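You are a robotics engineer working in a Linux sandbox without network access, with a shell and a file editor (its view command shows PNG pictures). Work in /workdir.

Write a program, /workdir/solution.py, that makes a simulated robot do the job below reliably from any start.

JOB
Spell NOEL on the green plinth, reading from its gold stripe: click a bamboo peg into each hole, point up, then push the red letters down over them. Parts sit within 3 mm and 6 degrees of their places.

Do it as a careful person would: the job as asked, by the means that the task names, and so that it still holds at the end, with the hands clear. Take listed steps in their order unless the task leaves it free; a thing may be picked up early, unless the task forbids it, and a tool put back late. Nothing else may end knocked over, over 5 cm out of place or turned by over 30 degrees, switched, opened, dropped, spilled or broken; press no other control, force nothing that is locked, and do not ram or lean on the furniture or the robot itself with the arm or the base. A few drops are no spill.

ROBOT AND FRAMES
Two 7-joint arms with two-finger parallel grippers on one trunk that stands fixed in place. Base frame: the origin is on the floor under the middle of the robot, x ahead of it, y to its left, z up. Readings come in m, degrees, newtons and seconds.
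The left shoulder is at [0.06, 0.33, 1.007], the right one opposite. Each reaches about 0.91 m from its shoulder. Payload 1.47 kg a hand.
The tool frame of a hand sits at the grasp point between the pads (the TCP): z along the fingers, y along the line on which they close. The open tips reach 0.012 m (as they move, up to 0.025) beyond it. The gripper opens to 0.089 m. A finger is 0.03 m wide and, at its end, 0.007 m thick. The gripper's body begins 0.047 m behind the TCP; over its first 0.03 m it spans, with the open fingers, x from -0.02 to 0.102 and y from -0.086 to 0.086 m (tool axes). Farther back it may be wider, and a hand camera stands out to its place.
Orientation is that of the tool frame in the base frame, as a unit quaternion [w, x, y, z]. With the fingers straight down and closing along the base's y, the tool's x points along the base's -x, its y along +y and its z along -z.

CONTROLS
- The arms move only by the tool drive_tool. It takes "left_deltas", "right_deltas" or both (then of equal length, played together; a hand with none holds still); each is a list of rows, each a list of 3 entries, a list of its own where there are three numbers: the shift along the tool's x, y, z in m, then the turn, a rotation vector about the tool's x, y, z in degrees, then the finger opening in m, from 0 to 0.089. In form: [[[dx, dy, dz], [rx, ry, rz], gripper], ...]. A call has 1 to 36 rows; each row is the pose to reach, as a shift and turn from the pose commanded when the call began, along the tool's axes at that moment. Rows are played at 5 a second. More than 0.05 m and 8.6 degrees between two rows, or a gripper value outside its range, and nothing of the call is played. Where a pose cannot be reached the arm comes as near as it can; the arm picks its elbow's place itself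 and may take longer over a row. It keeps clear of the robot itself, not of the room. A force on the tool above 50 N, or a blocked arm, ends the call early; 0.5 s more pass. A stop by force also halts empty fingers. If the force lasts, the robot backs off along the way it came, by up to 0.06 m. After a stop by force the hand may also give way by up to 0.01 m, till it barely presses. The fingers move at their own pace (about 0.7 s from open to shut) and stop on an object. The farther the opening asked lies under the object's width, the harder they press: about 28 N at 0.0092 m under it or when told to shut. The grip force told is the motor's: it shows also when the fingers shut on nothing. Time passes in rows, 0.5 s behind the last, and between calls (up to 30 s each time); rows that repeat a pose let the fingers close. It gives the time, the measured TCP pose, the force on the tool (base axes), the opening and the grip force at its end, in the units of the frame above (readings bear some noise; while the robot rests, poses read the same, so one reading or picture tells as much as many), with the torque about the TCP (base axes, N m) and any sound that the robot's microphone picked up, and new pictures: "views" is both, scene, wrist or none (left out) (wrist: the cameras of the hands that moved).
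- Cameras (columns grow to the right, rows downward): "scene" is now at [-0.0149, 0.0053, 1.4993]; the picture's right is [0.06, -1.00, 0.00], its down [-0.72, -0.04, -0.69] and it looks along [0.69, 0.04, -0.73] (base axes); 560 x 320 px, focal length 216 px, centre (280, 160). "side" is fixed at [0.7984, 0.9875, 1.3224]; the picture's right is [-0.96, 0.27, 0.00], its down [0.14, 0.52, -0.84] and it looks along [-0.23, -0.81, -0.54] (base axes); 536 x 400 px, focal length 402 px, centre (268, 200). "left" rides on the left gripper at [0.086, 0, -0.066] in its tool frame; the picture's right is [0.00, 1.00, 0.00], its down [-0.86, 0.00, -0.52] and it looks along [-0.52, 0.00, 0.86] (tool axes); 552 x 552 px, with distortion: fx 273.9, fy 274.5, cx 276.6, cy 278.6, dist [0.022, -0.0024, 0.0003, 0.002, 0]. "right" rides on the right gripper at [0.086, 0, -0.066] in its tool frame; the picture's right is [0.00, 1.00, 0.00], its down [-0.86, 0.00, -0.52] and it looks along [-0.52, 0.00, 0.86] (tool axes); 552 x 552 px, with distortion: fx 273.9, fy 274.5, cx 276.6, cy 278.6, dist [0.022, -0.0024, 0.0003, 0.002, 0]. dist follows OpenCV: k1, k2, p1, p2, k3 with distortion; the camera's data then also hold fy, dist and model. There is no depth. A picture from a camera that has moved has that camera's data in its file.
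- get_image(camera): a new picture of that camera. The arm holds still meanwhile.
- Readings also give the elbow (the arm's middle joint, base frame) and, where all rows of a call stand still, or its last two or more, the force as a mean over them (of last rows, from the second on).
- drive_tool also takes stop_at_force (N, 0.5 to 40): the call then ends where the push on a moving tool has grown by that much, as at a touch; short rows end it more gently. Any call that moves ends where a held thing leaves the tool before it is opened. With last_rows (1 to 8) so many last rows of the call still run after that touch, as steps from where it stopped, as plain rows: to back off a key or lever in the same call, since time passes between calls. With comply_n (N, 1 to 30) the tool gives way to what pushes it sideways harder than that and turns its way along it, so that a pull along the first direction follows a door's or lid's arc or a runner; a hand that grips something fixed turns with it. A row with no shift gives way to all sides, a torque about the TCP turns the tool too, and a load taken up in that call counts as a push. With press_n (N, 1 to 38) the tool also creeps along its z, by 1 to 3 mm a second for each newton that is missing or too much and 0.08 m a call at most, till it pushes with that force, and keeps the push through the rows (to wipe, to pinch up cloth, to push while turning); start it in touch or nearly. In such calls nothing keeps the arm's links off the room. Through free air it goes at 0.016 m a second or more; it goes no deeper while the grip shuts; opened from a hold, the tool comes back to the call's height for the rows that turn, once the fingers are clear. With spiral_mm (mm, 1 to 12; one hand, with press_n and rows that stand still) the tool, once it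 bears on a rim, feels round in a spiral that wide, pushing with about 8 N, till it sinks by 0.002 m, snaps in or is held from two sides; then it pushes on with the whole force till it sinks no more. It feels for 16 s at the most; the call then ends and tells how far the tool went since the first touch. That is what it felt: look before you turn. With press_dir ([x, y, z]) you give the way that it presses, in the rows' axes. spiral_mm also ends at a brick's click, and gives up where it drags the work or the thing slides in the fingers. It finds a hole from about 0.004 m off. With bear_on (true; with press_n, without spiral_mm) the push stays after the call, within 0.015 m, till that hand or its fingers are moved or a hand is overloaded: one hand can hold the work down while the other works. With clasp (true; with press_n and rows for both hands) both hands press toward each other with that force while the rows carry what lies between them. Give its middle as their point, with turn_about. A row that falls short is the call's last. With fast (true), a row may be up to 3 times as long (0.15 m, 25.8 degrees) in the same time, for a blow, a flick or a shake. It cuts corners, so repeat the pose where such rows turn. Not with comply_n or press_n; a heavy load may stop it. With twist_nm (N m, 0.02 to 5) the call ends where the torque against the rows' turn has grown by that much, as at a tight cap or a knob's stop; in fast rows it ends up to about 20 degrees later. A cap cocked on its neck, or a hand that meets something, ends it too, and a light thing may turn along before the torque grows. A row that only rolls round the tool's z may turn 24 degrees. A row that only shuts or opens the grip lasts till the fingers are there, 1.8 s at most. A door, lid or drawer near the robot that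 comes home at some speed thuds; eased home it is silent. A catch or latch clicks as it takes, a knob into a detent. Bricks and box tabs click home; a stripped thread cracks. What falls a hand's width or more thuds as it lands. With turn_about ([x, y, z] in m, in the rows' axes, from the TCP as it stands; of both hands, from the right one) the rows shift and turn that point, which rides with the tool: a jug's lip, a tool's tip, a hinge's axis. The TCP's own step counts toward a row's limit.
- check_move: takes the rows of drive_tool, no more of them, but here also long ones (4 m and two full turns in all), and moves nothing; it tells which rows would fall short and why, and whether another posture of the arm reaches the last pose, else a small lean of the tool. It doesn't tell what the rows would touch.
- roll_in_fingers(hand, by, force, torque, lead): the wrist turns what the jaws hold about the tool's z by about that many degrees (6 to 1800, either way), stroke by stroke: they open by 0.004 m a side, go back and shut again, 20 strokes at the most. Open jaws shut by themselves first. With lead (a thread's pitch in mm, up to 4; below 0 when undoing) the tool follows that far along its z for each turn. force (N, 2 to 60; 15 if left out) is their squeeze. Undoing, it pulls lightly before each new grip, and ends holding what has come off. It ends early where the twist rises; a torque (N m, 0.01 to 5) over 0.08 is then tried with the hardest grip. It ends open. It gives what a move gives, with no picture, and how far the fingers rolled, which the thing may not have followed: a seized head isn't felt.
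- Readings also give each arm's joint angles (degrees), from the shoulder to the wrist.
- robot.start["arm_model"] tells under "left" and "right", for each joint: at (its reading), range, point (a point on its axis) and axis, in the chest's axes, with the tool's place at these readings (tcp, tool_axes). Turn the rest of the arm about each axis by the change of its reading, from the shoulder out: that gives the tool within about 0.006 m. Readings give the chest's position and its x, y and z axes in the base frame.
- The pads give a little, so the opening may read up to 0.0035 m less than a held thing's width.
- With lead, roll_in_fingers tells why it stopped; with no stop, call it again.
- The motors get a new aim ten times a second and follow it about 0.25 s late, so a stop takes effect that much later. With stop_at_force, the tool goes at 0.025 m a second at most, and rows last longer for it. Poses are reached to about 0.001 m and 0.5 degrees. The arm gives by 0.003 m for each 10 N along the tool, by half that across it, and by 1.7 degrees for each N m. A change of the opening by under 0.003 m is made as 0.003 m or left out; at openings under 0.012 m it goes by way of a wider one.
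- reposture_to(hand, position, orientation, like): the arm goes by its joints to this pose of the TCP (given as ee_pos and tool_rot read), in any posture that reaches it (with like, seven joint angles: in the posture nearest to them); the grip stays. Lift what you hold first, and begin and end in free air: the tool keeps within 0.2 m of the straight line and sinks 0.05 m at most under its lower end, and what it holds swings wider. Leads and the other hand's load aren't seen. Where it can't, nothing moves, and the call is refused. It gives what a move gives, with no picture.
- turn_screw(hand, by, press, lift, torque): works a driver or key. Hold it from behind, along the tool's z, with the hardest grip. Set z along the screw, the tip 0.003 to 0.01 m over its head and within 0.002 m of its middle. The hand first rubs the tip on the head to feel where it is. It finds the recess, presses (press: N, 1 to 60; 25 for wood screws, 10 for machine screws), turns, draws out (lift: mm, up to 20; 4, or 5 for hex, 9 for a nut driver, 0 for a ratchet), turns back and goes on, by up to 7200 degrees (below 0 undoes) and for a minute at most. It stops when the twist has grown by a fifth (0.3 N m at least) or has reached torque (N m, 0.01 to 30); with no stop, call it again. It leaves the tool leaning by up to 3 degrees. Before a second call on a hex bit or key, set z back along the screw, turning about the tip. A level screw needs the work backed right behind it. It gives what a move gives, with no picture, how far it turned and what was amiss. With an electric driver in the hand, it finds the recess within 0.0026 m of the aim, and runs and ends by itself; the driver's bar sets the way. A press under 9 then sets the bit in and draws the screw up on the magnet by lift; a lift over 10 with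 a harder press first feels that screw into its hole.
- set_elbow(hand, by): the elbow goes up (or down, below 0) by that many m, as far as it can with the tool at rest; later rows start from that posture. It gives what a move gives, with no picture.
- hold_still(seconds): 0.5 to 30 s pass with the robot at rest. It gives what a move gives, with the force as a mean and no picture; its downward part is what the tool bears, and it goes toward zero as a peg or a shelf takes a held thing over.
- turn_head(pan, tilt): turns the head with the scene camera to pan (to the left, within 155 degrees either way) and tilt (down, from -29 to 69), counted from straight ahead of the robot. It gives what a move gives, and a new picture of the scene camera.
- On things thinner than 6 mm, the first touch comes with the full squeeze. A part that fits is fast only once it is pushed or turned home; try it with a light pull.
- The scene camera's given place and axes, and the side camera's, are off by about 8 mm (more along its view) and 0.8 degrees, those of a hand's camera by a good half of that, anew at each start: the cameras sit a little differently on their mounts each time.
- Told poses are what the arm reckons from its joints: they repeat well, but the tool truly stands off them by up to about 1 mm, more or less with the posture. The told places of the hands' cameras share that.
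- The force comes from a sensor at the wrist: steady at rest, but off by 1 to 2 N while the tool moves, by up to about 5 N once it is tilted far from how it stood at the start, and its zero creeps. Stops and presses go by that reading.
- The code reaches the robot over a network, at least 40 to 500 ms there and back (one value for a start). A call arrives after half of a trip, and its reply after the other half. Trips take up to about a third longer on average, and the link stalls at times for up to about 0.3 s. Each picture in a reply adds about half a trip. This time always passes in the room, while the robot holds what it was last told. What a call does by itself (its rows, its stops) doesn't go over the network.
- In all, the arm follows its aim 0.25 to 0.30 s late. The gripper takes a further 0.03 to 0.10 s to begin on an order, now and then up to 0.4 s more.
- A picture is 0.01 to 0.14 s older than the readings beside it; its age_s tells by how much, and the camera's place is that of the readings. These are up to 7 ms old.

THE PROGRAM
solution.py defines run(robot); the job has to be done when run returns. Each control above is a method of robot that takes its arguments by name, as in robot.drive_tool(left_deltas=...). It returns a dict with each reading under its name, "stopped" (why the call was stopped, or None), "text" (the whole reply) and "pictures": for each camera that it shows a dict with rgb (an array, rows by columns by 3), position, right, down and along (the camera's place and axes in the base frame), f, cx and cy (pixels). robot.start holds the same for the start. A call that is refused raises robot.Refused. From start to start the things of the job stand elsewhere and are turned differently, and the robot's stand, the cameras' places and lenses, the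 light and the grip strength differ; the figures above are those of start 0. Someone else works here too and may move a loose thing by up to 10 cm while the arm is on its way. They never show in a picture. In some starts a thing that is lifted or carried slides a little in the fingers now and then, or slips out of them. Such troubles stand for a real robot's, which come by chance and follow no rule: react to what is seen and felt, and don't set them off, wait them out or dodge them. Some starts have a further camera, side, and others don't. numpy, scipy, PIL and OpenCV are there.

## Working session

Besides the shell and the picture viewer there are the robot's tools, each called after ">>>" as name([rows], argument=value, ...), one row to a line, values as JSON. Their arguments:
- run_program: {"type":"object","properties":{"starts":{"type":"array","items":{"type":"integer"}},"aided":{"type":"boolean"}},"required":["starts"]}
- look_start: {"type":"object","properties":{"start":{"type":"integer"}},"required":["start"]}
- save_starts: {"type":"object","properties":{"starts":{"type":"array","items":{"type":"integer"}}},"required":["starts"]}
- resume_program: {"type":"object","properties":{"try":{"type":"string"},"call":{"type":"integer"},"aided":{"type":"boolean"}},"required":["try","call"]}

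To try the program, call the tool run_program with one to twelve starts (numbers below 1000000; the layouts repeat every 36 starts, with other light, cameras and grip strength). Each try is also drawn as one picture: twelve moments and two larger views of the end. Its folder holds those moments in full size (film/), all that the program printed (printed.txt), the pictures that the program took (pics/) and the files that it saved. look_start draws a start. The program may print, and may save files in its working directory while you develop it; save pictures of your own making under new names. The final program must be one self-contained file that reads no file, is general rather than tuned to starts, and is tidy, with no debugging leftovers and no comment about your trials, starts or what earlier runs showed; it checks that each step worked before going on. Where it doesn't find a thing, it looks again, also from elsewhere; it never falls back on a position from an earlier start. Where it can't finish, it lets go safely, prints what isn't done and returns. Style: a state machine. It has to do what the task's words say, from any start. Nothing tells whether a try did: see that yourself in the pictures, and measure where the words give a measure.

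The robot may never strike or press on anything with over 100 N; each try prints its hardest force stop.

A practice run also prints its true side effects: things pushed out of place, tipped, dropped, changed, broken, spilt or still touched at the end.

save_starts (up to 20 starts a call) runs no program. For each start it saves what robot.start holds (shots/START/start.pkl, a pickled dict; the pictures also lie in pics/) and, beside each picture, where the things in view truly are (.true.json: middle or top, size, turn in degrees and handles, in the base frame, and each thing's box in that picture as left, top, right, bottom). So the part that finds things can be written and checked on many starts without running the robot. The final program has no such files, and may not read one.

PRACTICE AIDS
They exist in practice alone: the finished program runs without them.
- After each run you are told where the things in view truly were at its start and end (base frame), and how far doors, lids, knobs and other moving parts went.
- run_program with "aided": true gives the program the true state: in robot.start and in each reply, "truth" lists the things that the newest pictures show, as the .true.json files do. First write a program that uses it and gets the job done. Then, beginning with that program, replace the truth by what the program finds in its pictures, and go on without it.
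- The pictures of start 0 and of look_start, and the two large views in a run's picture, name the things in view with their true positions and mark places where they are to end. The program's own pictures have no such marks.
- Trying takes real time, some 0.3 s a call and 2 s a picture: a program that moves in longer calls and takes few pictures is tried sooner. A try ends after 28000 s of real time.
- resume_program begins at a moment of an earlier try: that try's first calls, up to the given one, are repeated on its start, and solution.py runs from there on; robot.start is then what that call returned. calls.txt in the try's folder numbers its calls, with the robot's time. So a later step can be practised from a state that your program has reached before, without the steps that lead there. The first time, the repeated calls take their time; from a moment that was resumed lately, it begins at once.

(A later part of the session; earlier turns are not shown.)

```bash
cd /workdir && cat src/e_solids.py src/f_things.py
```

```text
# ---------------------------------------------------------------------------- fitting solids to pictures

def silhouette(view, things):
    """Mask of things, each a pair of a solid (with convex pieces) and a pose, which may squash it."""
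    mask = np.zeros(view.shape, np.uint8)
    for solid, frame in things:
        for piece in solid.pieces:
            corners = apply(frame, piece)
            if view.depths(corners).min() > 0.01:
                hull = cv2.convexHull(np.rint(view.project(corners) * 16).astype(np.int32))
                cv2.fillConvexPoly(mask, hull, 1, shift=4)
    return mask


def outline(view, solid, frame):
    """Points along the outlines of a solid's pieces, and the outward normals in the picture."""
    points, normals = [np.zeros((0, 3))], [np.zeros((0, 2))]
    for piece in solid.pieces:
        corners = apply(frame, piece)
        if view.depths(corners).min() > 0.01:
            pixels = view.project(corners)
            first = cv2.convexHull(pixels.astype(np.float32), returnPoints=False)[:, 0]
            second = np.roll(first, -1)
            edges = corners[second] - corners[first]
            counts = np.ceil(np.linalg.norm(edges, axis=1) / (5 * solid.grain)).astype(int)
            edge = np.repeat(np.arange(len(counts)), counts)
            share = (np.arange(len(edge)) - (np.cumsum(counts) - counts)[edge] + 0.5) / counts[edge]
            points.append(corners[first][edge] + share[:, None] * edges[edge])
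            normals.append(unit((pixels[second] - pixels[first])[edge, ::-1] * [1, -1]))
    return np.vstack(points), np.vstack(normals)


def stiffness(lengths, angles, axes=np.eye(3)):
    """For a pose that may give by these lengths along, and these angles about, three axes."""
    basis = np.kron(np.eye(2), axes)
    return basis @ np.diag(np.r_[lengths, np.radians(angles)] ** -2.0) @ basis.T


FAST = stiffness((0.05 * MM,) * 3, (0.05,) * 3)
UPRIGHT = stiffness((2 * MM, 2 * MM, 6 * MM), (0.5,) * 3)
AT_REST = stiffness((0.02, 0.02, 0.5 * MM), (0.3, 0.3, 20))
ANYHOW = stiffness((0.02, 0.02, 0.02), (20, 20, 20))


class Evidence:
    """What some views show of one colour, apart from what other known things explain."""

    def __init__(self, views, colour, others=()):
        self.views, self.images = views, []
        for view in views:
            image = getattr(view, colour)
            self.images.append(np.where(grown(silhouette(view, others), 2), np.minimum(image, 0), image))

    def compare(self, solid, frame):
        """Areas over all views: the silhouette on the colour, off it, and the colour right beside it."""
        totals = np.zeros(3)
        for view, image in zip(self.views, self.images):
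            mask = silhouette(view, [(solid, frame)])
            left, top, width, height = cv2.boundingRect(mask)
            if width:
                scale = view.scale_at(frame[:3, 3])
                near, far = (min(round(size * solid.grain * scale + 1), 40) for size in (1, 5))
                window = np.s_[max(top - far, 0):top + height + far, max(left - far, 0):left + width + far]
                mask, part = mask[window], image[window]
                inner, beside = cv2.erode(mask, disc(near)), grown(mask, far) & ~grown(mask, near)
                totals += np.array([(part.clip(0) * mask).sum(), -(part.clip(None, 0) * inner).sum(),
                                    (part.clip(0) * beside).sum()]) / max(scale, 700) ** 2
        return totals

    def gain(self, solid, frame):
        return self.compare(solid, frame) @ [1, -2, -1]

    def misfit(self, solid, frame):
        """The share of the silhouettes that is wrong; None if too little of them is in sight."""
        on, off, beside = self.compare(solid, frame)
        return (off + beside) / (on + off) if on + off > solid.least_area else None

    def fits(self, solid, frame, tolerance):
        misfit = self.misfit(solid, frame)
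        return misfit is not None and misfit < tolerance

    def edge_equations(self, solid, frame, reach):
        """How far the silhouettes' edges are from the colour's edges, and how a move changes that."""
        slopes, gaps = [], []
        for view, image in zip(self.views, self.images):
            points, normals = outline(view, solid, frame)
            pixels, scales, rows = view.project(points), view.scale_at(points), np.arange(len(points))
            steps = np.linspace(-1, 1, 25) * np.maximum(reach * scales, 3)[:, None]
            profiles = sample(image, pixels[:, None] + steps[..., None] * normals[:, None])
            last = np.cumsum(profiles - 0.3 * np.linspace(-1, 1, 25), axis=1).argmax(1).clip(0, 23)
            inside, outside = profiles[rows, last], profiles[rows, last + 1]
            across = steps[rows, last] + np.clip(inside / (inside - outside + 1e-6), -1, 2) * steps[:, 13]
            edge = pixels + across[:, None] * normals
            own = silhouette(view, [(solid, frame)]).astype(np.float32)
            good = ((sample(own, pixels + 2 * normals) < 0.3) & (sample(image, edge - 2 * normals) > 0.5)
                    & (sample(image, edge + 2 * normals) < -0.1))
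            ahead = -((pixels - view.centre) * normals).sum(1, keepdims=True) / view.focal[0]
            pushes = np.hstack([normals, ahead]) @ view.camera[:3, :3].T
            weights = good / np.hypot(0.7 / scales, solid.grain / 2) / 3
            slopes.append(np.hstack([pushes, np.cross(points - frame[:3, 3], pushes)]) * weights[:, None])
            gaps.append(across / scales * weights)
        return np.vstack(slopes), np.concatenate(gaps)

    def refine(self, solid, frame, hold, reaches=(9, 7, 5, 3, 2)):
        """Move a pose until its silhouettes fit; a stiffness holds it to where it began."""
        moved = np.zeros(6)
        for reach in reaches:
            slopes, gaps = self.edge_equations(solid, frame, reach * solid.grain)
            step = np.zeros(6)
            for _ in range(3):
                trust = slopes.T / (1 + ((gaps - slopes @ step) / (0.22 * reach)) ** 2)
                step = np.linalg.solve(trust @ slopes + hold, trust @ gaps - hold @ moved)
            moved += step
            frame = pose(frame[:3, 3] + step[:3], nudge(step)[:3, :3] @ frame[:3, :3])
        return frame

    def best(self, solid, guesses, hold):
        """The best of several refined guesses."""
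        fits = [self.refine(solid, guess, hold, (9, 9, 7, 5, 3, 2)) for guess in guesses]
        return max(fits, key=lambda frame: self.gain(solid, frame))

    def carve(self, points, slack):
        """Indices of the points that no view shows off the colour, and how many show them on it."""
        kept, votes = np.arange(len(points)), np.zeros(len(points))
        for view, image in zip(self.views, self.images):
            seen = view.sample(cv2.dilate(image, disc(slack)), points[kept])
            kept, votes = kept[seen > -0.5], (votes + (seen > 0.5))[seen > -0.5]
        return kept, votes


# ---------------------------------------------------------------------------- the letters

LETTER_SIZE = np.array([0.07, 0.03, 0.11])
RESTS = [np.eye(3), rot(X, 180), rot(X, 90), rot(X, -90), rot(Y, 90), rot(Y, -90)]


class Shape:
    """A letter: convex outlines in millimetres, drawn out to the letter's thickness."""

    grain, least_area, tolerance = 1.5 * MM, 4e-4, 0.08
    foot = -Z * LETTER_SIZE[2] / 2

    def __init__(self, name, outlines, holes, place, look_alikes):
        self.name, self.holes = name, holes
        self.seat = pose([place * MM, 0, LETTER_SIZE[2] / 2])
        self.look_alikes = pose(rotation=[np.eye(3), *look_alikes])
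        self.pieces = [np.array([[x, y, z] for y in (-15, 15) for x, z in corners]) * MM for corners in outlines]
        grid = np.moveaxis(np.mgrid[-35:36:2.5, -15:16:2.5, -55:56:2.5], 0, 3)
        face = [[any(cv2.pointPolygonTest(np.float32(corners), (x, z), True) > -1.3 for corners in outlines)
                 for x, _, z in column] for column in grid[:, 0]]
        inside = np.pad(np.broadcast_to(np.array(face)[:, None], grid.shape[:3]), 1)
        depth = ndimage.distance_transform_cdt(inside)[1:-1, 1:-1, 1:-1]
        self.surface = grid[depth == 1] * MM
        self.sparse = grid[::2, ::3, ::2][depth[::2, ::3, ::2] == 1] * MM
        self.core = grid[2::4, 2::4, 2::5][depth[2::4, 2::4, 2::5] > 1] * MM

    def alike(self, first, second, distance, angle):
        """Whether two poses give the same silhouettes, within a distance and an angle."""
        distances, angles = apart(first, second @ self.look_alikes)
        return distances[0] < distance and angles.min() < angle

    def distinct(self, turns, angle):
        """The orientations that differ from each other by more than an angle."""
        kept = np.zeros((0, 3, 3))
        for turn in turns:
            traces = np.einsum('aij,bij->ab', kept, turn @ self.look_alikes[:, :3, :3])
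            if not (traces > 1 + 2 * math.cos(math.radians(angle))).any():
                kept = np.concatenate([kept, [turn]])
        return kept

    def resting_turns(self):
        return self.distinct([rot(Z, yaw) @ rest for rest in RESTS for yaw in range(0, 360, 15)], 5)

    def all_turns(self):
        return self.distinct(Rotation.random(5000, random_state=0).as_matrix(), 18)


def bar(left, right, low, high):
    return [(left, low), (right, low), (right, high), (left, high)]


O_SIDE = [(11, -55), (18, -54.2), (23.5, -51.9), (28.3, -48.3), (31.9, -43.5), (34.2, -38), (35, -32),
          (35, 32), (34.2, 38), (31.9, 43.5), (28.3, 48.3), (23.5, 51.9), (18, 54.2), (11, 55)]
N_STROKE = [(-35, 55), (-35, 50), (13, -55), (35, -55), (35, -50), (-13, 55)]
LETTERS = [
    Shape('N', [bar(-35, -15, -55, 55), bar(15, 35, -55, 55), N_STROKE], (0, 1), -123, [rot(Y, 180)]),
    Shape('O', [O_SIDE, [(-x, z) for x, z in O_SIDE], bar(-12, 12, 31, 55), bar(-12, 12, -55, -31)],
          (2,), -41, [rot(Y, 180), rot(Z, 180), rot(X, 180)]),
    Shape('E', [bar(-35, -11, -55, 55), bar(-35, 35, -55, -31), bar(-35, 27, -11, 11), bar(-35, 35, 31, 55)],
          (3, 4), 41, [rot(X, 180)]),
    Shape('L', [bar(-35, -11, -55, 55), bar(-35, 35, -55, -31)], (5, 6), 123, []),
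]


class RedSpace:
    """The cells of a box over the table that look red from all sides."""

    CELL, RIM = 0.006, 14

    def __init__(self, evidence, low, high):
        self.corner = np.array(low) - self.CELL * self.RIM
        size = np.ceil((np.array(high) - low) / self.CELL).astype(int)
        cells = np.argwhere(np.ones(size, bool)) + self.RIM
        kept, votes = evidence.carve(self.corner + cells * self.CELL, 2)
        self.scores = np.full(size + 2 * self.RIM, -1.5, np.float32)
        self.scores[tuple(cells[kept].T)] = np.where(votes >= 2, 1, -0.2)
        near = ndimage.maximum_filter(ndimage.binary_erosion(self.scores > 0), 7)
        self.middles = cells[near[tuple(cells.T)]]

    def guesses(self, shape, turns, levels=None):
        """Poses of a letter that fill the red cells best, a few for each place."""
        found, scores_at = [], self.scores.ravel()
        strides = np.array(self.scores.strides) // self.scores.itemsize
        cells = self.middles[self.middles.sum(1) % 2 == 0 if levels else (self.middles % 2 == 0).all(1)]
        cells = cells[::len(cells) // (60000 if levels else 6000) + 1]
        for turn in turns:
            middles, heights = cells, self.corner[2] + cells[:, 2] * self.CELL
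            if levels:
                wanted = np.array(levels) + np.abs(turn[2]) @ LETTER_SIZE / 2
                nearest = wanted[np.abs(heights[:, None] - wanted).argmin(1)]
                level = np.abs(heights - nearest) < self.CELL / 2
                middles, heights = cells[level], nearest[level]
            bases, offsets = middles @ strides, np.rint(shape.core @ turn.T / self.CELL).astype(int) @ strides
            likely = np.flatnonzero(scores_at[bases[:, None] + offsets[::7]].mean(1) > 0.1)
            scores = scores_at[bases[likely, None] + offsets].mean(1)
            while len(likely) and scores.max() > 0.3:
                tied = likely[scores > scores.max() - 0.02]
                tied = tied[np.abs(middles[tied] - middles[tied[0]]).max(1) <= 6]
                best = tied[np.abs(middles[tied] - middles[tied].mean(0)).sum(1).argmin()]
                place = [*(self.corner + middles[best] * self.CELL)[:2], heights[best]]
                found.append((scores.max(), pose(place, turn)))
                elsewhere = np.abs(middles[likely] - middles[best]).max(1) > 6
                likely, scores = likely[elsewhere], scores[elsewhere]
        kept = []
        for _, frame in sorted(found, key=lambda guess: -guess[0])[:500]:
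            rivals = [other for other in kept if np.linalg.norm(other[:3, 3] - frame[:3, 3]) < 0.045]
            if len(rivals) < 6 and len(kept) < 24 and not any(shape.alike(frame, other, 0.02, 35) for other in rivals):
                kept.append(frame)
        return kept


def find_letters(views, shapes, others, low, high, top):
    """Poses of those letters that the views show beyond doubt within a box, and doubtful ones.

    Letters are sought at rest on the table, the board or the plinth first, then in any pose.
    """
    sure, doubtful = {}, {}
    for tumbled in (False, True):
        known = [*others, *sure.items()]
        evidence = Evidence(views, 'red', known)
        space, fits = RedSpace(evidence, low, high), []
        for shape in shapes:
            if shape not in sure:
                guesses = space.guesses(shape, shape.resting_turns, [top + TABLE, top + BOARD, top])
                fits += [(shape, evidence.refine(shape, frame, AT_REST), 1.0) for frame in guesses]
                if tumbled:
                    fits += [(shape, evidence.refine(shape, frame, ANYHOW, (9, 9, 7, 7, 5, 3, 2)), 0.98)
                             for frame in space.guesses(shape, shape.all_turns) + guesses[:6]]
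        chosen, leads = {}, {}
        while fits:
            evidence = Evidence(views, 'red', [*known, *chosen.items()])
            gains = np.array([favour * evidence.gain(shape, frame) for shape, frame, favour in fits])
            if gains.max() < 1e-3:
                break
            shape, frame, _ = fits[gains.argmax()]
            rivals = [gain for gain, (other, rival, _) in zip(gains, fits) if apart(frame, rival)[0] < 0.05
                      and not (other is shape and shape.alike(frame, rival, 0.012, 20))]
            chosen[shape], leads[shape] = frame, 1 - max(rivals, default=0) / gains.max()
            fits = [fit for fit, gain in zip(fits, gains) if fit[0] is not shape and gain > 1e-3]
        doubtful = {}
        for shape, frame in chosen.items():
            evidence = Evidence(views, 'red', [*known, *(pair for pair in chosen.items() if pair[0] is not shape)])
            clear = evidence.fits(shape, frame, 0.06 if tumbled else 0.025) and leads[shape] > 0.025
            (sure if clear else doubtful)[shape] = frame
        if len(sure) == len(shapes):
            break
    return sure, doubtful


def hole_contrast(view, shape, frame, others):
    """How plainly the lower end of a letter at this pose shows holes; None if it isn't seen well."""
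    sight = view.camera[:3, 3] - apply(frame, -Z * LETTER_SIZE[2] / 2)
    if -unit(sight) @ frame[:3, 2] < 0.5 or np.linalg.norm(sight) > 0.33:
        return None
    screen = silhouette(view, [pair for pair in others if view.depths(pair[1][:3, 3]) < view.depths(frame[:3, 3])])
    colour = cv2.GaussianBlur(view.rgb[..., 0] - view.rgb[..., 1], (0, 0), 0.7)
    patch, dips = level_grid(np.arange(-8, 9), np.arange(-10, 11), -52) * MM, []
    for hole in shape.holes:
        points = apply(frame, patch + X * (HOLES[hole, 0] - shape.seat[0, 3]))
        if view.sees(points).all() and (view.sample(view.red, points) > 0).mean() > 0.6 \
                and not view.sample(screen, points).any():
            shades = view.sample(colour, points)
            dips.append((1 - shades / ndimage.grey_closing(shades, 13).clip(5))[4:-4, 5:-5].max())
    return np.mean(dips) if dips else None


# ---------------------------------------------------------------------------- the pegs

PEG_LENGTH, PEG_RADIUS, HOLE_DEPTH, RACK_SHOWING = 0.038, 0.004, 0.018, 0.026
RACK_HOLES = np.array([[x * MM, -0.12, -0.012] for x in range(-120, 121, 40)])
PEG_TURNS = [pose(rotation=rot(Z, heading)) for heading in range(0, 360, 15)]
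POINT = ((0, 0.7 * MM), (5.5 * MM, PEG_RADIUS))        # the radii of a peg's ends, going inward
FOOT = ((0, 3.3 * MM), (MM, PEG_RADIUS))


class Peg:
    """A peg; its frame has its origin at the point, and z away from the foot."""

    name, grain, least_area, foot = 'peg', 0.6 * MM, 4e-5, -Z * PEG_LENGTH

    def __init__(self, frame, rim=None, hole=None):
        self.frame, self.hole, self.clicked = frame, hole, False
        self.home = False                       # whether it is pressed in as far as it goes
        self.rim = rim                          # the level of the rack or plinth that it stands in

    @property
    def tolerance(self):
        return 0.45 if self.rim is None else 0.8

    @property
    def showing(self):
        return PEG_LENGTH if self.rim is None else np.clip(self.frame[2, 3] - self.rim, 0.01, PEG_LENGTH)

    @property
    def pieces(self):
        ring = np.array([rot(Z, angle) @ X for angle in range(0, 360, 36)])
        return [np.vstack([ring * radius - Z * depth for depth, radius in (*POINT, (self.showing, PEG_RADIUS))])]

    @property
    def surface(self):
        return skin(block((-3, 3), (-3, 3), (-self.showing / MM, 0)), 0.002)

    sparse = surface

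    @property
    def standing(self):
        return slant_of(self.frame[:3, 2]) < 25


PATTERN_STEP = 0.2 * MM
ALONG, ACROSS = np.mgrid[-30:31, -32:33] * PATTERN_STEP


def best_match(view, image, origin, axes, pattern, reach):
    """Slide a pattern over a plane through an origin: the point where it fits best, and how well."""
    middle = np.array(pattern.shape) // 2
    rows, columns = middle + np.rint(np.array(reach) / PATTERN_STEP).astype(int)
    grid = origin + PATTERN_STEP * np.moveaxis(np.mgrid[-rows:rows + 1, -columns:columns + 1], 0, 2) @ axes
    scores = cv2.matchTemplate(view.sample(image, grid), cv2.GaussianBlur(np.float32(pattern), (0, 0), 2),
                               cv2.TM_CCOEFF_NORMED)
    return grid[tuple(middle + np.unravel_index(scores.argmax(), scores.shape))], scores.max()


def locate_hole(view, near):
    """The middle of an open hole of the plinth, and how well it shows."""
    green = view.rgb[..., 1]
    usual = np.median(view.sample(green, near + level_grid(*[np.arange(-12, 13) * MM] * 2, 0.0)))
    return best_match(view, np.minimum(green, 0.8 * usual), near, np.array([X, Y]),
                      np.hypot(ALONG, ACROSS) > 4.4 * MM, (0.008, 0.008))


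def locate_end(view, end, inward, outline, reach):
    """A peg's end of some outline, sought across the line of sight, and how well it shows."""
    sight = unit(end - view.camera[:3, 3])
    across = unit(np.cross(sight, inward))
    along = np.cross(sight, across)
    depths = np.arange(0, 0.02, PATTERN_STEP)
    radii = np.hypot((ALONG[..., None] - depths * (along @ inward)) / max(abs(sight @ inward), 0.1), ACROSS[..., None])
    image = np.clip(view.yellow - view.carrier.board_yellow, 0.03, 0.2)
    return best_match(view, image, end, np.array([along, across]),
                      (radii < np.interp(depths, *zip(*outline))).any(-1), (reach, 3 * MM))


def peg_at(middle, axis):
    """The pose of a peg with this middle and this direction from its foot to its point; lying, its x points down."""
    level = unit(np.cross(Z, axis)) if axis[2] < 0.999 else Y
    return pose(middle + axis * PEG_LENGTH / 2, np.c_[np.cross(level, axis), level, axis])


def rests(frame, plinth):
    """Whether a peg at this pose bears on the table or the kit, without reaching into them."""
    line = apply(inverse(plinth) @ frame, np.linspace(0.1, 0.9, 9)[:, None] * Peg.foot)
    return 0 < (line[:, 2] - kit_levels(line)).min() < 2.2 * PEG_RADIUS


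def yellow_lumps(evidence, plinth):
    """The middles and long axes of lumps on the table that look like bamboo from all sides."""
    grid = np.moveaxis(np.mgrid[-0.65:0.65:0.003, -0.25:0.3:0.003, TABLE + 0.003:0.04:0.003], 0, 3).astype(np.float32)
    heights = grid[..., 2] - kit_levels(grid[:, :, :1])
    free = np.flatnonzero((heights > 2 * MM) & (heights < PEG_LENGTH + 4 * MM))
    kept, votes = evidence.carve(apply(plinth, grid.reshape(-1, 3)[free]), 1)
    solid = np.zeros(grid.shape[:3], bool)
    solid.ravel()[free[kept[votes >= 2]]] = True
    labels, _ = ndimage.label(solid)
    for label, window in enumerate(ndimage.find_objects(labels), 1):
        inside = labels[window] == label
        points = apply(plinth, grid[window][inside])
        if 15 < len(points) < 600 and heights[window][inside].min() < 0.009:
            yield points.mean(0), np.linalg.svd(points - points.mean(0), full_matrices=False)[2][0]


def find_pegs(views, known, plinth, leniency):
    """Pegs at rest that the views show, apart from the known ones, and places that are in doubt.

    With a leniency that grows from 0 to 1, less clear a sight of a peg will do.
    """
    evidence = Evidence(views, 'bamboo', [(peg, peg.frame) for peg in known])
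    found, doubtful = [], []
    for middle, axis in yellow_lumps(evidence, plinth):
        ground = middle * [1, 1, 0] + Z * (plinth[2, 3] + kit_levels(apply(inverse(plinth), middle)))
        peg, level = Peg(None), unit(axis * [1, 1, 0])
        fits = [(evidence.best(peg, [peg_at(place, axis)], hold), favour) for place, axis, hold, favour in (
            (ground + Z * PEG_RADIUS, level, AT_REST, 1.0), (ground + Z * PEG_LENGTH / 2, Z, AT_REST, 1.0),
            (middle, axis * np.sign(axis[2]), ANYHOW, 0.93))]
        peg.frame = max(fits, key=lambda fit: fit[1] * evidence.gain(peg, fit[0]) * rests(fit[0], plinth))[0]
        lead = 1 if peg.standing else sum(point_lead(view, peg) for view in views)
        if lead < 0:
            peg.frame = evidence.refine(peg, peg_at(apply(peg.frame, peg.foot / 2), -peg.frame[:3, 2]), AT_REST)
        misfit = evidence.misfit(peg, peg.frame)
        if misfit is not None and misfit < 0.4 and rests(peg.frame, plinth):
            clear = misfit < 0.08 + 0.22 * leniency and abs(lead) > 0.04 - 0.035 * leniency
            (found if clear else doubtful).append((misfit, peg))
    found, doubtful = (sorted(pairs, key=lambda pair: pair[0]) for pairs in (found, doubtful))
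    return [peg for _, peg in found], [apply(peg.frame, peg.foot / 2) for _, peg in doubtful]


def point_lead(view, peg):
    """How much better a peg's ends fit as they are than changed round, if a view shows them near and from the side."""
    ends, axis = apply(peg.frame, [0 * Z, peg.foot]), peg.frame[:3, 2]
    sight = ends.mean(0) - view.camera[:3, 3]
    if np.linalg.norm(sight) > 0.25 or abs(unit(sight) @ axis) > 0.75 or not view.sees(ends).all():
        return 0.0
    scores = np.array([[locate_end(view, end, inward, outline, 5 * MM)[1] for outline in (POINT, FOOT)]
                       for end, inward in zip(ends, (-axis, axis))])
    return ((scores.max(1) > 0.8) * (scores @ [1, -1])) @ [1, -1]
```

```bash
cd /workdir && cat dev/harness.py dev/o_pegs.py dev/edit.py dev/flow.py dev/tape.py; ls dev runs | head -150
```

```text
# ======================================================================== DEV HARNESS
import builtins, pickle, time, traceback, zlib, sys
class Tape:
    def __init__(s, robot, log):
        s.robot, s.start, s.Refused, s.log = robot, robot.start, robot.Refused, log
        s.f = open('tape.pkl', 'wb'); s.keep('start', {}, robot.start); s.n = 0; s.truth = {}; s.pegs = []; s.note(robot.start)
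    def keep(s, name, args, reply):
        pickle.dump((name, args, reply), s.f); s.f.flush()
    def note(s, r):
        for t in r.get('truth') or []:
            s.truth[t['name']] = t
        if r.get('truth'): s.pegs = [t for t in r['truth'] if t['name'] == 'bamboo peg']
    def __getattr__(s, name):
        def call(**args):
            s.n += 1
            try: r = getattr(s.robot, name)(**args)
            except s.robot.Refused as e:
                s.keep(name, args, str(e)); s.log(f'    [{s.n}] {name} REFUSED {e}'); raise
            s.keep(name, args, r); s.note(r)
            extra = {k[-9:]: (r[k][11:90] if k == 'stopped' else r[k]) for k in r if k in ('stopped', 'heard') and r[k] or 'went since' in k or 'fall short' in k}
            if extra: s.log(f'    [{s.n}] {name} {extra}')
            return r
        return call
def instrument(job, tape, log):
    mm = lambda v: (np.asarray(v) * 1e3).round(1).tolist()
    def versus(thing, frame):
        if isinstance(thing, Shape):
            t = tape.truth.get('tall letter ' + thing.name.lower())
            return t and f"err {mm(frame[:3, 3] - t['centre'])} yaw {heading_of(frame[:3, 0]):.0f}/{t['yaw']} tilt {slant_of(frame[:3, 2]):.0f}/{t['tilt']}"
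        c = apply(frame, -Z * .019)
        if tape.pegs:
            t = min(tape.pegs, key=lambda t: np.linalg.norm(c - t['centre']))
            return f"err {mm(c - t['centre'])} tilt {slant_of(frame[:3, 2]):.0f}/{t['tilt']}" + (f" yaw {t.get('yaw')}" if t['tilt'] > 45 else '')
    for st in State:
        if st is State.DONE: continue
        def wrap(f, st=st):
            def g():
                t0, n = time.process_time(), tape.n
                log(f"{job.readings['time_s']:.0f}s [{n}] {st.name}")
                nxt = f(); m = job.move; cpu = time.process_time() - t0
                if cpu > 3: log(f'    cpu {cpu:.1f}')
                if st is State.SURVEY: log('    plinth', mm(job.scene.plinth[:3, 3]), heading_of(job.scene.plinth[:3, 0]).round(2), 'pegs', len(job.scene.pegs), tape.truth.get('sign plinth', {}).get('centre'))
                if st in (State.FIND_LETTERS, State.CHECK_ENDS, State.INSPECT_SIGN):
                    for k, fr in job.scene.letters.items(): log('   ', k.name, mm(job.scene.local(fr[:3, 3])), versus(k, fr))
                if st is State.LET_GO and job.thing in job.scene.letters:
                    fr = job.scene.letters[job.thing]; log('    after', mm(apply(inverse(job.scene.plinth @ job.thing.seat), fr[:3, 3])), versus(job.thing, fr), job.thing in job.scene.seated)
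                if st is State.FIND_PEGS:
                    for p in job.scene.pegs:
                        if p.rim is None: log('    loose', mm(job.scene.local(p.frame[:3, 3])), 'heading %.0f' % heading_of(p.frame[:3, 2]), versus(p, p.frame))
                if st is State.AIM_PEG and m and job.holding: log('    aimed', versus(job.thing, m.arm.tool @ inverse(m.grasp.tool)))
                if st in (State.ENTER_HOLE, State.SINK_PEG, State.PRESS_PEG) and job.thing: log('    depth %.1f' % (job.peg_depth() * 1e3), 'clicked' * bool(job.thing.clicked), 'thumb' * (not job.holding), 'tool %.0f' % slant_of(-m.arm.tool[:3, 2]), versus(job.thing, m.arm.tool @ inverse(m.grasp.tool)))
                if st in (State.PUSH_LETTER, State.SET_DOWN): log('    off', mm(m.arm.tool[:3, 3] - m.drop[:3, 3]), m.arm.read('contact_force'), 'w', mm(m.arm.width))
                if st is State.GRIP: log('    w', mm(m.arm.width))
                if m and (st is State.CHOOSE or nxt is State.CARRY and st is not State.GRIP):
                    d = lambda T: '%d/%d' % (slant_of(-T[:3, 2]), m.arm.model.roll(T))
                    log(f"    MOVE {getattr(job.thing, 'name', 'peg')} {m.arm.side} {'' if m.grasp.seats else 'W '}{d(m.pick)} > {d(m.drop)} from {mm(job.scene.local(m.source.frame[:3, 3]))} to {mm(job.scene.local(m.target.frame[:3, 3]))} lean {slant_of(m.target.frame[:3, 2]):.0f} rows {len(m.carry)}")
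                return nxt
            return g
        setattr(job, st.name.lower(), wrap(getattr(job, st.name.lower())))
    slip0, measure0, carry0, choose0 = job.measure_slip, job.measure, job.carry, job.choose
    def slip(views):
        s = slip0(views); m = job.move; fr = m.arm.tool @ s @ inverse(m.grasp.tool); nom = m.arm.tool @ inverse(m.grasp.tool)
        log('    slip foot', mm(apply(fr, job.thing.foot) - apply(nom, job.thing.foot)), 'angle %.1f' % turn_of(s)[1], 'fit', versus(job.thing, fr), 'nominal', versus(job.thing, nom)); return s
    def measure(thing, views, hold):
        ev = job.scene.evidence(views, thing); fr = ev.refine(thing, job.scene.frame_of(thing), hold); mf = ev.misfit(thing, fr)
        log('    measure', thing.name, 'misfit', mf if mf is None else round(mf, 3), versus(thing, fr)); return measure0(thing, views, hold)
    rng = np.random.default_rng(zlib.crc32(tape.start['pictures']['scene']['rgb'].tobytes())); dropped = collections.Counter()
    def carry():
        m, kind = job.move, getattr(job.thing, 'name') == 'peg'; chance, most = DROPS[kind]
        if len(m.source.way) and rng.random() < chance and dropped[kind] < most:
            dropped[kind] += 1; path = [*glide_through(m.way_out, 0.01), *glide_through([m.way_out[-1], *m.carry], 0.01)]; n = rng.integers(3, len(path) + 1)
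            if kind: job.thing.rim = None
            m.arm.move(path[:n]); log('  !! FORCED DROP', job.thing.name, n, len(path)); m.arm.open_to(min(m.grasp.opening + .03, .089)); m.arm.robot.hold_still(seconds=.5); m.arm.move_to(raised(m.arm.commanded, .045)) if kind else m.arm.move_to(backed(m.arm.commanded, .1)); m.arm.open_to(0.); raise Trouble('forced drop')
        return carry0()
    def choose():
        if PEGS_ONLY and job.pegs_inspected and all(p.home for p in job.scene.pegs) and len(job.scene.pegs) == 7: return State.FINISH
        return choose0()
    job.measure_slip, job.measure, job.carry, job.choose = slip, measure, carry, choose
    def spy(name):
        f = globals()[name]
        def g(view, at, *a):
            r = f(view, at, *a); log('   ', name, mm(r[0] - at), '%.3f' % r[1]); return r
        globals()[name] = g
    spy('locate_end'); spy('locate_hole')
PEGS_ONLY, DROPS = False, {True: (0, 0), False: (0, 0)}
def run(robot):
    global print
    out = open('log.txt', 'w'); said = []
    def log(*a): builtins.print(*a, file=out, flush=True)
    def print(*a): log('  !!', *a); said.append(' '.join(map(str, a))[:110])
    tape = Tape(robot, log); job = Job(tape); instrument(job, tape, log)
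    try: job.run()
    except Exception: log(traceback.format_exc()); said.append(traceback.format_exc()[-300:])
    builtins.print(f"t={job.readings['time_s']:.0f} calls={tape.n}", ' | '.join(said[-8:]))
PEGS_ONLY=True
DROPS={True:(0.35,1),False:(0,0)}
def sub(path, old, new):
    path='/workdir/src/'+path.removesuffix('.py')+'.py' if '/' not in path else path
    s=open(path).read()
    assert s.count(old)==1, (path, old, s.count(old))
    open(path,'w').write(s.replace(old,new))
def between(path, first, after, new):
    """replace from `first` up to (not including) `after`"""
    path='/workdir/src/'+path.removesuffix('.py')+'.py' if '/' not in path else path
    s=open(path).read()
    assert s.count(first)==1, (first, s.count(first))
    i=s.index(first); j=s.index(after,i+len(first)) if after else len(s)
    open(path,'w').write(s[:i]+new+s[j:])
import re,sys,glob,os
"""one line per run, from its log"""
for pat in sys.argv[1:]:
    for d in sorted(glob.glob('/workdir/runs/'+pat)):
        out=[]; st=None
        for l in open(d+'/log.txt'):
            m=re.match(r'(\d+)s \[(\d+)\] (\w+)',l)
            if m: st,n=m[3],m[2]; continue
            m=re.match(r'\s+depth (\S+) (clicked)? ?(thumb)? ?tool (\d+)',l)
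            if m:
                x=float(m[1])
                if st=='ENTER_HOLE': out.append(f'e{x:.0f}' if x>0 else f'miss@{n}')
                if st=='SINK_PEG': out.append(f's{x:.0f}')
                if st=='PRESS_PEG': out.append(('T' if m[3] else 'G')+m[4]+('*' if m[2] else f'-@{n}'))
            m=re.match(r'\s+MOVE (\S+) (\w)\w+ (W )?',l)
            if m and m[1]!='peg': out.append(f'<{m[1]}{m[2]}{"w" if m[3] else ""}>')
            if l.startswith('  !!'): out.append(f'[{n}:'+re.sub(r'The |the |hand |did not get there |stopped in row \d+ \(\w+ ?\w*\): ','',l[5:].strip())[:int(os.environ.get('W',44))]+']')
            if 'Traceback' in l: out.append('CRASH')
        print(d.split('start')[1],' '.join(out))
from lib import *
def read(tag):
    f=open(glob.glob(f'/workdir/runs/{tag}/tape.pkl')[0],'rb'); T=[]
    while True:
        try: T.append(pickle.load(f))
        except EOFError: return T
class Rec:
    def __init__(s,tag,upto=10**6):
        s.T=read(tag); rd=dict(s.T[0][2]); s.arms=[Arm(None,rd,h) for h in('left','right')]; s.V={}; s.rd=rd
        for n,(name,args,r) in enumerate(s.T[:upto+1]):
            if isinstance(r,dict) and name!='check_move': rd.update(r)
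            if name=='get_image':
                a=s.arms[args['camera']=='right']; v=View(r['pictures'][a.side],s.arms,a); v.truth=r.get('truth',[]); v.n=n; v.tools=[x.tool for x in s.arms]; v.widths=[x.width for x in s.arms]; s.V[n]=v
        s.TP=true_plinth(int(tag.split('start')[1])); V=list(s.V.values())[:12]
        s.S=[(v,*m[:2]) for v in V if (m:=match_holes(v,s.TP))]; s.P,s.res=calibrate(s.S,s.TP,s.arms); [v.recalibrated() for v in V]
    def letter(s,v,k):
        for t in v.truth:
            if t['name']=='tall letter '+k.name.lower(): return pose(t['centre'],rot(Z,t['yaw']))
def tile(v,c,r,things=(),chan=None,size=260):
    im,M=crop(v,c,r,size)
    if chan:
        a=cv2.warpAffine(getattr(v,chan),M,(size,size)); im=cv2.cvtColor((128+120*a).astype(np.uint8),cv2.COLOR_GRAY2BGR)
    for k,f,col in things:
        for piece in k.pieces:
            p=v.project(apply(f,piece))@M[:,:2].T+M[:,2]; cv2.polylines(im,[cv2.convexHull(np.rint(p*16).astype(np.int32))],True,col,1,cv2.LINE_AA,4)
    cv2.putText(im,str(getattr(v,'n','')),(3,14),0,.5,(255,255,255),1); return im
dev:
ba.py
base.py
cl.npy
ctx.py
e1.py
e2.py
e3.py
e4.py
e5.py
e6.py
edit.py
flow.py
harness.py
lib.py
loc.py
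moved.py
o_entry.py
o_pegs.py
o_press.py
p.py
presses.py
q.py
r2.py
rect.py
s1.py
show.py
t1.py
t2.py
t20.py
t21.py
t22.py
t23.py
t3.py
t30.py
t31.py
t32.py
t33.py
t34.py
t35.py
t4.py
t40.py
t41.py
t42.py
t43.py
t44.py
t45.py
t46.py
t47.py
t48.py
t49.py
t5.py
t50.py
t51.py
t52.py
t53.py
t54.py
t55.py
t56.py
t57.py
t58.py
t59.py
t6.py
t60.py
t7.py
t8.py
tape.py
touches.py
view.py
x1.py
x2.py
x3.py

runs:
003_start2
004_start2
005_start2
006_start2
007_start2
008_start2
009_start2
010_start2
011_start2
012_start0
013_start46
013_start49
013_start57
013_start58
013_start61
013_start68
014_start14
014_start2
014_start3
014_start7
015_start7
016_start0
016_start1
016_start10
016_start12
016_start14
016_start2
016_start21
016_start3
016_start31
016_start5
016_start8
016_start9
017_start1
017_start14
018_start1
018_start14
019_start1
019_start12
019_start2
019_start21
019_start3
019_start34
020_start0
020_start1
020_start11
020_start12
020_start2
020_start21
020_start3
020_start31
020_start33
020_start34
020_start5
020_start9
021_start0
021_start1
021_start33
022_start1
022_start12
022_start2
022_start21
022_start3
022_start9
023_start1
023_start12
023_start2
023_start21
023_start3
023_start34
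023_start5
023_start9
024_start0
024_start1
024_start11
024_start12
```

```bash
cd /workdir && W=40 python3 dev/flow.py '029_*' | cut -c1-900; grep -n "PUSH_LETTER" -A9 runs/029_start21/log.txt | cut -c1-190 | head -70
```

```text
0 e9 s9 T0* e7 s12 T0* e6 s12 T8* e5 s11 T8* e11 s11 T8* e11 s11 T16* <Nlw> e6 s11 T16* <Ol> <Nl> <Er> <Llw> <Llw> <Lr> [375:NOEL stands on its pegs.]
10 e12 s12 T1* e6 s11 T1* e5 s12 T0* e12 s12 T0* e5 s12 T0* e12 s12 T1* e12 s12 T1* <Ll> <El> <Olw> <Olw> <Ol> <Nrw> <Nrw> <Nl> [397:NOEL stands on its pegs.]
12 e9 s13 T0* e8 s13 T0* e6 s12 T0* e6 s10 T8* e6 s12 T8* e5 s12 T0* e12 s12 T0* <Ol> <Nl> <Ll> <Erw> [324:E has slid in fingers.] <Erw> <Erw> <Er> [382:NOEL stands on its pegs.]
13 e12 s12 T1* e6 s12 T0* [112:peg has slid far in fingers.] e13 s13 T0* miss@168 e6 s12 T0* e11 s11 T1* e11 s11 T0* e6 s12 T0* <Ol> <Ll> <Er> <Er> <Nrw> [380:CARRY: right (held thing left tool; comm] <Nrw> <Nrw> <Nl> [444:N does not go down over its pegs.] <Nl> [486:NOEL stands on its pegs.]
21 e13 s13 T16* e11 s11 T16* e13 s13 T16* e12 s12 s14 G31-@159 s13 G31* e11 s11 s13 G43-@198 s18 G43* miss@229 miss@238 miss@246 miss@253 [260:peg does not go into its hole.] miss@260 miss@285 miss@292 miss@300 miss@309 [317:peg does not go into its hole.] miss@317 e11 s11 T16* <Er> e6 s11 T16* <Ol> <Nr> <Nl> [475:N does not go down over its pegs.] <Nl> [498:N does not go down over its pegs.] <Nl> <Nl> [552:N does not go down over its pegs.] <Nl> [579:N does not go down over its pegs.] <Nl> <Nl> <Llw> <Lr> <Er> <Er> <Er> [737:E does not go down over its pegs.] <Er> [749:E does not go down over its pegs.] [749:E has slid in fingers.] <Er> [777:peg is not where it was.] [777:peg is not where it was.] <Er> [904:Not done: no peg is clicked into hole 4;]
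22 e12 s12 T0* e6 s12 T0* e10 s10 T0* e6 s11 T0* e6 s12 T0* e5 s12 T8* e12 s12 T8* <Ll> <El> <Nl> <Olw> <Olw> [326:O has slid in fingers.] <Olw> <Ol> [346:O has slid in fingers.] <Ol> <Ol> [384:NOEL stands on its pegs.]
25 e9 s12 T1* e5 s12 T1* e12 s12 T1* e5 s12 T0* e11 s11 T0* e5 s12 T0* e12 s12 T0* [254:E has been moved.] <Ll> <Nl> [301:N has slid in fingers.] <Nl> <Ol> <Ol> [344:O has slid in fingers.] <Ol> [349:O does not go down over its pegs.] <Ol> <Erw> [384:N has been moved.] <El> [405:O has been moved.] <El> [428:O has been moved.] <El> [450:O has been moved.] <El> [472:O has been moved.] <El> [494:O has been moved.] <El> [516:O has been moved.] <El> [538:O has been moved.] <El> [560:O has been moved.] <El> [582:O has been moved.] <El> [604:O has been moved.] <El> [626:O has been moved.] <El> [648:O has been moved.] <El> [670:O has been moved.] <El> [692:O has been moved.] <El> [714:O has been moved.] <El> [736:O has been moved.] <El> [758:O has been moved.] <El> [780:O has been moved.] <El> [802:O has been moved.] <El> [825:O has been moved.] <El> [847:O has been moved.] <El> [869:O has been 
26 e11 s11 T1* e11 s11 T0* e6 s12 T0* e9 s9 T8* e5 s12 T8* e5 s12 T0* miss@203 e6 s12 T0* <Nl> <Ll> <Er> <Olw> <Olw> <Ol> [389:NOEL stands on its pegs.]
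32 e5 s12 T0* e6 s14 T0* e13 s13 T8* e6 s12 T0* e5 s12 T0* e5 s10 T0* e12 s12 T0* <Er> <Nl> <Llw> <Lr> <Lr> <Olw> <Ol> [407:NOEL stands on its pegs.]
34 [39:CARRY: left (held thing left tool; comma] [57:CARRY: left (held thing left tool; comma] e6 s11 T0* e6 s12 T8* e7 s12 T8* e11 s11 T8* miss@193 e6 s10 T8* <Nrw> e6 s11 T8* <Er> e5 s10 T8* <Ol> <Nrw> <Nl> <Llw> <Lr> <Er> <Er> <Er> <El> [516:N has been moved.] [516:O has been moved.] <Nl> [546:GRIP: fingers shut to 33 mm] <Nl> [558:L has been moved.] <Nl> [576:GRIP: fingers shut to 32 mm] <Nl> <Nl> [612:E has been moved.] [612:O has been moved.] [737:E cannot be found.] <Nl> <Nl> <Nl> <Nl> <Nl> <Nl> <Nl> <Nl> <Nl> <Nl> <Nl> <Nl> <Nl> <Nl> <Nl> <Nl> [1056:N has slid in fingers.] <Nl> <Nl> <Nl> <Nl> <Nl> <Nl> <Nl> <Nl> <Nl> <Nl> <Nl> <Nl> [1270:Not done: N is not on its pegs; O is not]
35 e12 s12 T0* e13 s13 T0* e13 s13 T0* e13 s13 T0* e5 s12 T0* e13 s13 T0* e5 s12 T0* <Er> <Nl> <Ll> <Olw> <Olw> <Ol> <Ol> [359:O is not where it was.] [370:NOEL stands on its pegs.]
5 [33:E is not where it was.] e6 s12 T0* e11 s11 T8* e6 s12 T8* e12 s12 T8* e13 s13 T17* e5 s12 T16* e12 s12 T8* <Ol> <Nrw> <Nl> [298:N has slid in fingers.] <Nl> <Ll> <Ll> <Erw> <Erw> <Er> [412:NOEL stands on its pegs.]
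345:903s [430] PUSH_LETTER
346-    [435] drive_tool {'stopped': 'row 6 (left hand): the force on the tool changed by as much as was asked; the c'}
347-    off [2.0, 1.8, 3.1] [2.7, 2.2, 5.1] w 29.6
348-914s [436] LET_GO
349-    measure O misfit 0.003 err [2.3, 1.3, -1.5] yaw -85/-85.0 tilt 0/0
350-    after [-3.0, 3.0, -1.1] err [2.3, 1.3, -1.5] yaw -85/-85.0 tilt 0/0 True
351-921s [442] CHOOSE
352-    MOVE N right 0/-101 > 0/-71 from [315.6, -92.2, 31.3] to [235.0, -125.0, 31.0] lean 0 rows 6
353-921s [442] APPROACH
354-    measure N misfit 0.0 err [0.6, 0.5, -0.3] yaw -98/-98.0 tilt 0/0
--
375:987s [475] PUSH_LETTER
376-    [478] drive_tool {'stopped': 'row 6 (left hand): the force on the tool changed by as much as was asked; the c'}
377-    [479] drive_tool {'stopped': 'row 4 (left hand): the force on the tool changed by as much as was asked; the c'}
378-    [481] drive_tool {'stopped': 'row 6 (left hand): the force on the tool changed by as much as was asked; the c'}
379-    [482] drive_tool {'stopped': 'row 5 (left hand): the force on the tool changed by as much as was asked; the c'}
380-    [484] drive_tool {'stopped': 'row 6 (left hand): the force on the tool changed by as much as was asked; the c'}
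381-    [485] drive_tool {'stopped': 'row 5 (left hand): the force on the tool changed by as much as was asked; the c'}
382-    [487] drive_tool {'stopped': 'row 6 (left hand): the force on the tool changed by as much as was asked; the c'}
383-    [488] drive_tool {'stopped': 'row 5 (left hand): the force on the tool changed by as much as was asked; the c'}
384-    [490] drive_tool {'stopped': 'row 6 (left hand): the force on the tool changed by as much as was asked; the c'}
--
393:1024s [498] PUSH_LETTER
394-    [501] drive_tool {'stopped': 'row 6 (left hand): the force on the tool changed by as much as was asked; the c'}
395-    [502] drive_tool {'stopped': 'row 5 (left hand): the force on the tool changed by as much as was asked; the c'}
396-    [504] drive_tool {'stopped': 'row 6 (left hand): the force on the tool changed by as much as was asked; the c'}
397-    [505] drive_tool {'stopped': 'row 5 (left hand): the force on the tool changed by as much as was asked; the c'}
398-    [508] drive_tool {'stopped': 'row 6 (left hand): the force on the tool changed by as much as was asked; the c'}
399-    [509] drive_tool {'stopped': 'row 4 (left hand): the force on the tool changed by as much as was asked; the c'}
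400-    [512] drive_tool {'stopped': 'row 6 (left hand): the force on the tool changed by as much as was asked; the c'}
401-    [513] drive_tool {'stopped': 'row 4 (left hand): the force on the tool changed by as much as was asked; the c'}
402-    [515] drive_tool {'stopped': 'row 6 (left hand): the force on the tool changed by as much as was asked; the c'}
--
441:1127s [552] PUSH_LETTER
442-    [555] drive_tool {'stopped': 'row 7 (left hand): the force on the tool changed by as much as was asked; the c'}
443-    [556] drive_tool {'stopped': 'row 5 (left hand): the force on the tool changed by as much as was asked; the c'}
444-    [559] drive_tool {'stopped': 'row 7 (left hand): the force on the tool changed by as much as was asked; the c'}
445-    [560] drive_tool {'stopped': 'row 5 (left hand): the force on the tool changed by as much as was asked; the c'}
446-    [562] drive_tool {'stopped': 'row 7 (left hand): the force on the tool changed by as much as was asked; the c'}
447-    [563] drive_tool {'stopped': 'row 5 (left hand): the force on the tool changed by as much as was asked; the c'}
448-    [567] drive_tool {'stopped': 'row 7 (left hand): the force on the tool changed by as much as was asked; the c'}
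449-    [568] drive_tool {'stopped': 'row 5 (left hand): the force on the tool changed by as much as was asked; the c'}
450-    [570] drive_tool {'stopped': 'row 7 (left hand): the force on the tool changed by as much as was asked; the c'}
--
459:1168s [579] PUSH_LETTER
460-    [583] drive_tool {'stopped': 'row 7 (left hand): the force on the tool changed by as much as was asked; the c'}
461-    [584] drive_tool {'stopped': 'row 5 (left hand): the force on the tool changed by as much as was asked; the c'}
462-    [586] drive_tool {'stopped': 'row 6 (left hand): the force on the tool changed by as much as was asked; the c'}
463-    [587] drive_tool {'stopped': 'row 5 (left hand): the force on the tool changed by as much as was asked; the c'}
464-    [589] drive_tool {'stopped': 'row 7 (left hand): the force on the tool changed by as much as was asked; the c'}
465-    [590] drive_tool {'stopped': 'row 5 (left hand): the force on the tool changed by as much as was asked; the c'}
466-    [592] drive_tool {'stopped': 'row 7 (left hand): the force on the tool changed by as much as was asked; the c'}
467-    [593] drive_tool {'stopped': 'row 5 (left hand): the force on the tool changed by as much as was asked; the c'}
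468-    [596] drive_tool {'stopped': 'row 7 (left hand): the force on the tool changed by as much as was asked; the c'}
--
507:1271s [635] PUSH_LETTER
508-    [638] drive_tool {'stopped': 'row 7 (left hand): the force on the tool changed by as much as was asked; the c'}
509-    [639] drive_tool {'stopped': 'row 6 (left hand): the force on the tool changed by as much as was asked; the c'}
510-    [640] drive_tool {'stopped': 'row 3 (left hand): the force on the tool changed by as much as was asked; the c'}
511-    off [1.3, 1.0, 7.6] [3.2, 3.4, 10.6] w 30.0
512-1284s [641] LET_GO
513-    measure N misfit 0.003 err [1.3, 0.6, -0.9] yaw -90/-90.0 tilt 1/0
514-    after [-1.3, 1.4, -0.5] err [1.3, 0.6, -0.9] yaw -90/-90.0 tilt 1/0 True
515-1288s [645] CHOOSE
516-    MOVE L left W 15/11 > 14/26 from [-279.4, -82.5, 30.9] to [0.0, -76.0, 31.0] lean 0 rows 7
--
539:1346s [676] PUSH_LETTER
540-    [679] drive_tool {'stopped': 'row 8 (right hand): the force on the tool changed by as much as was asked; the '}
541-    off [0.2, 1.4, 4.5] [0.2, 4.7, 7.9] w 30.0
542-1356s [682] LET_GO
```

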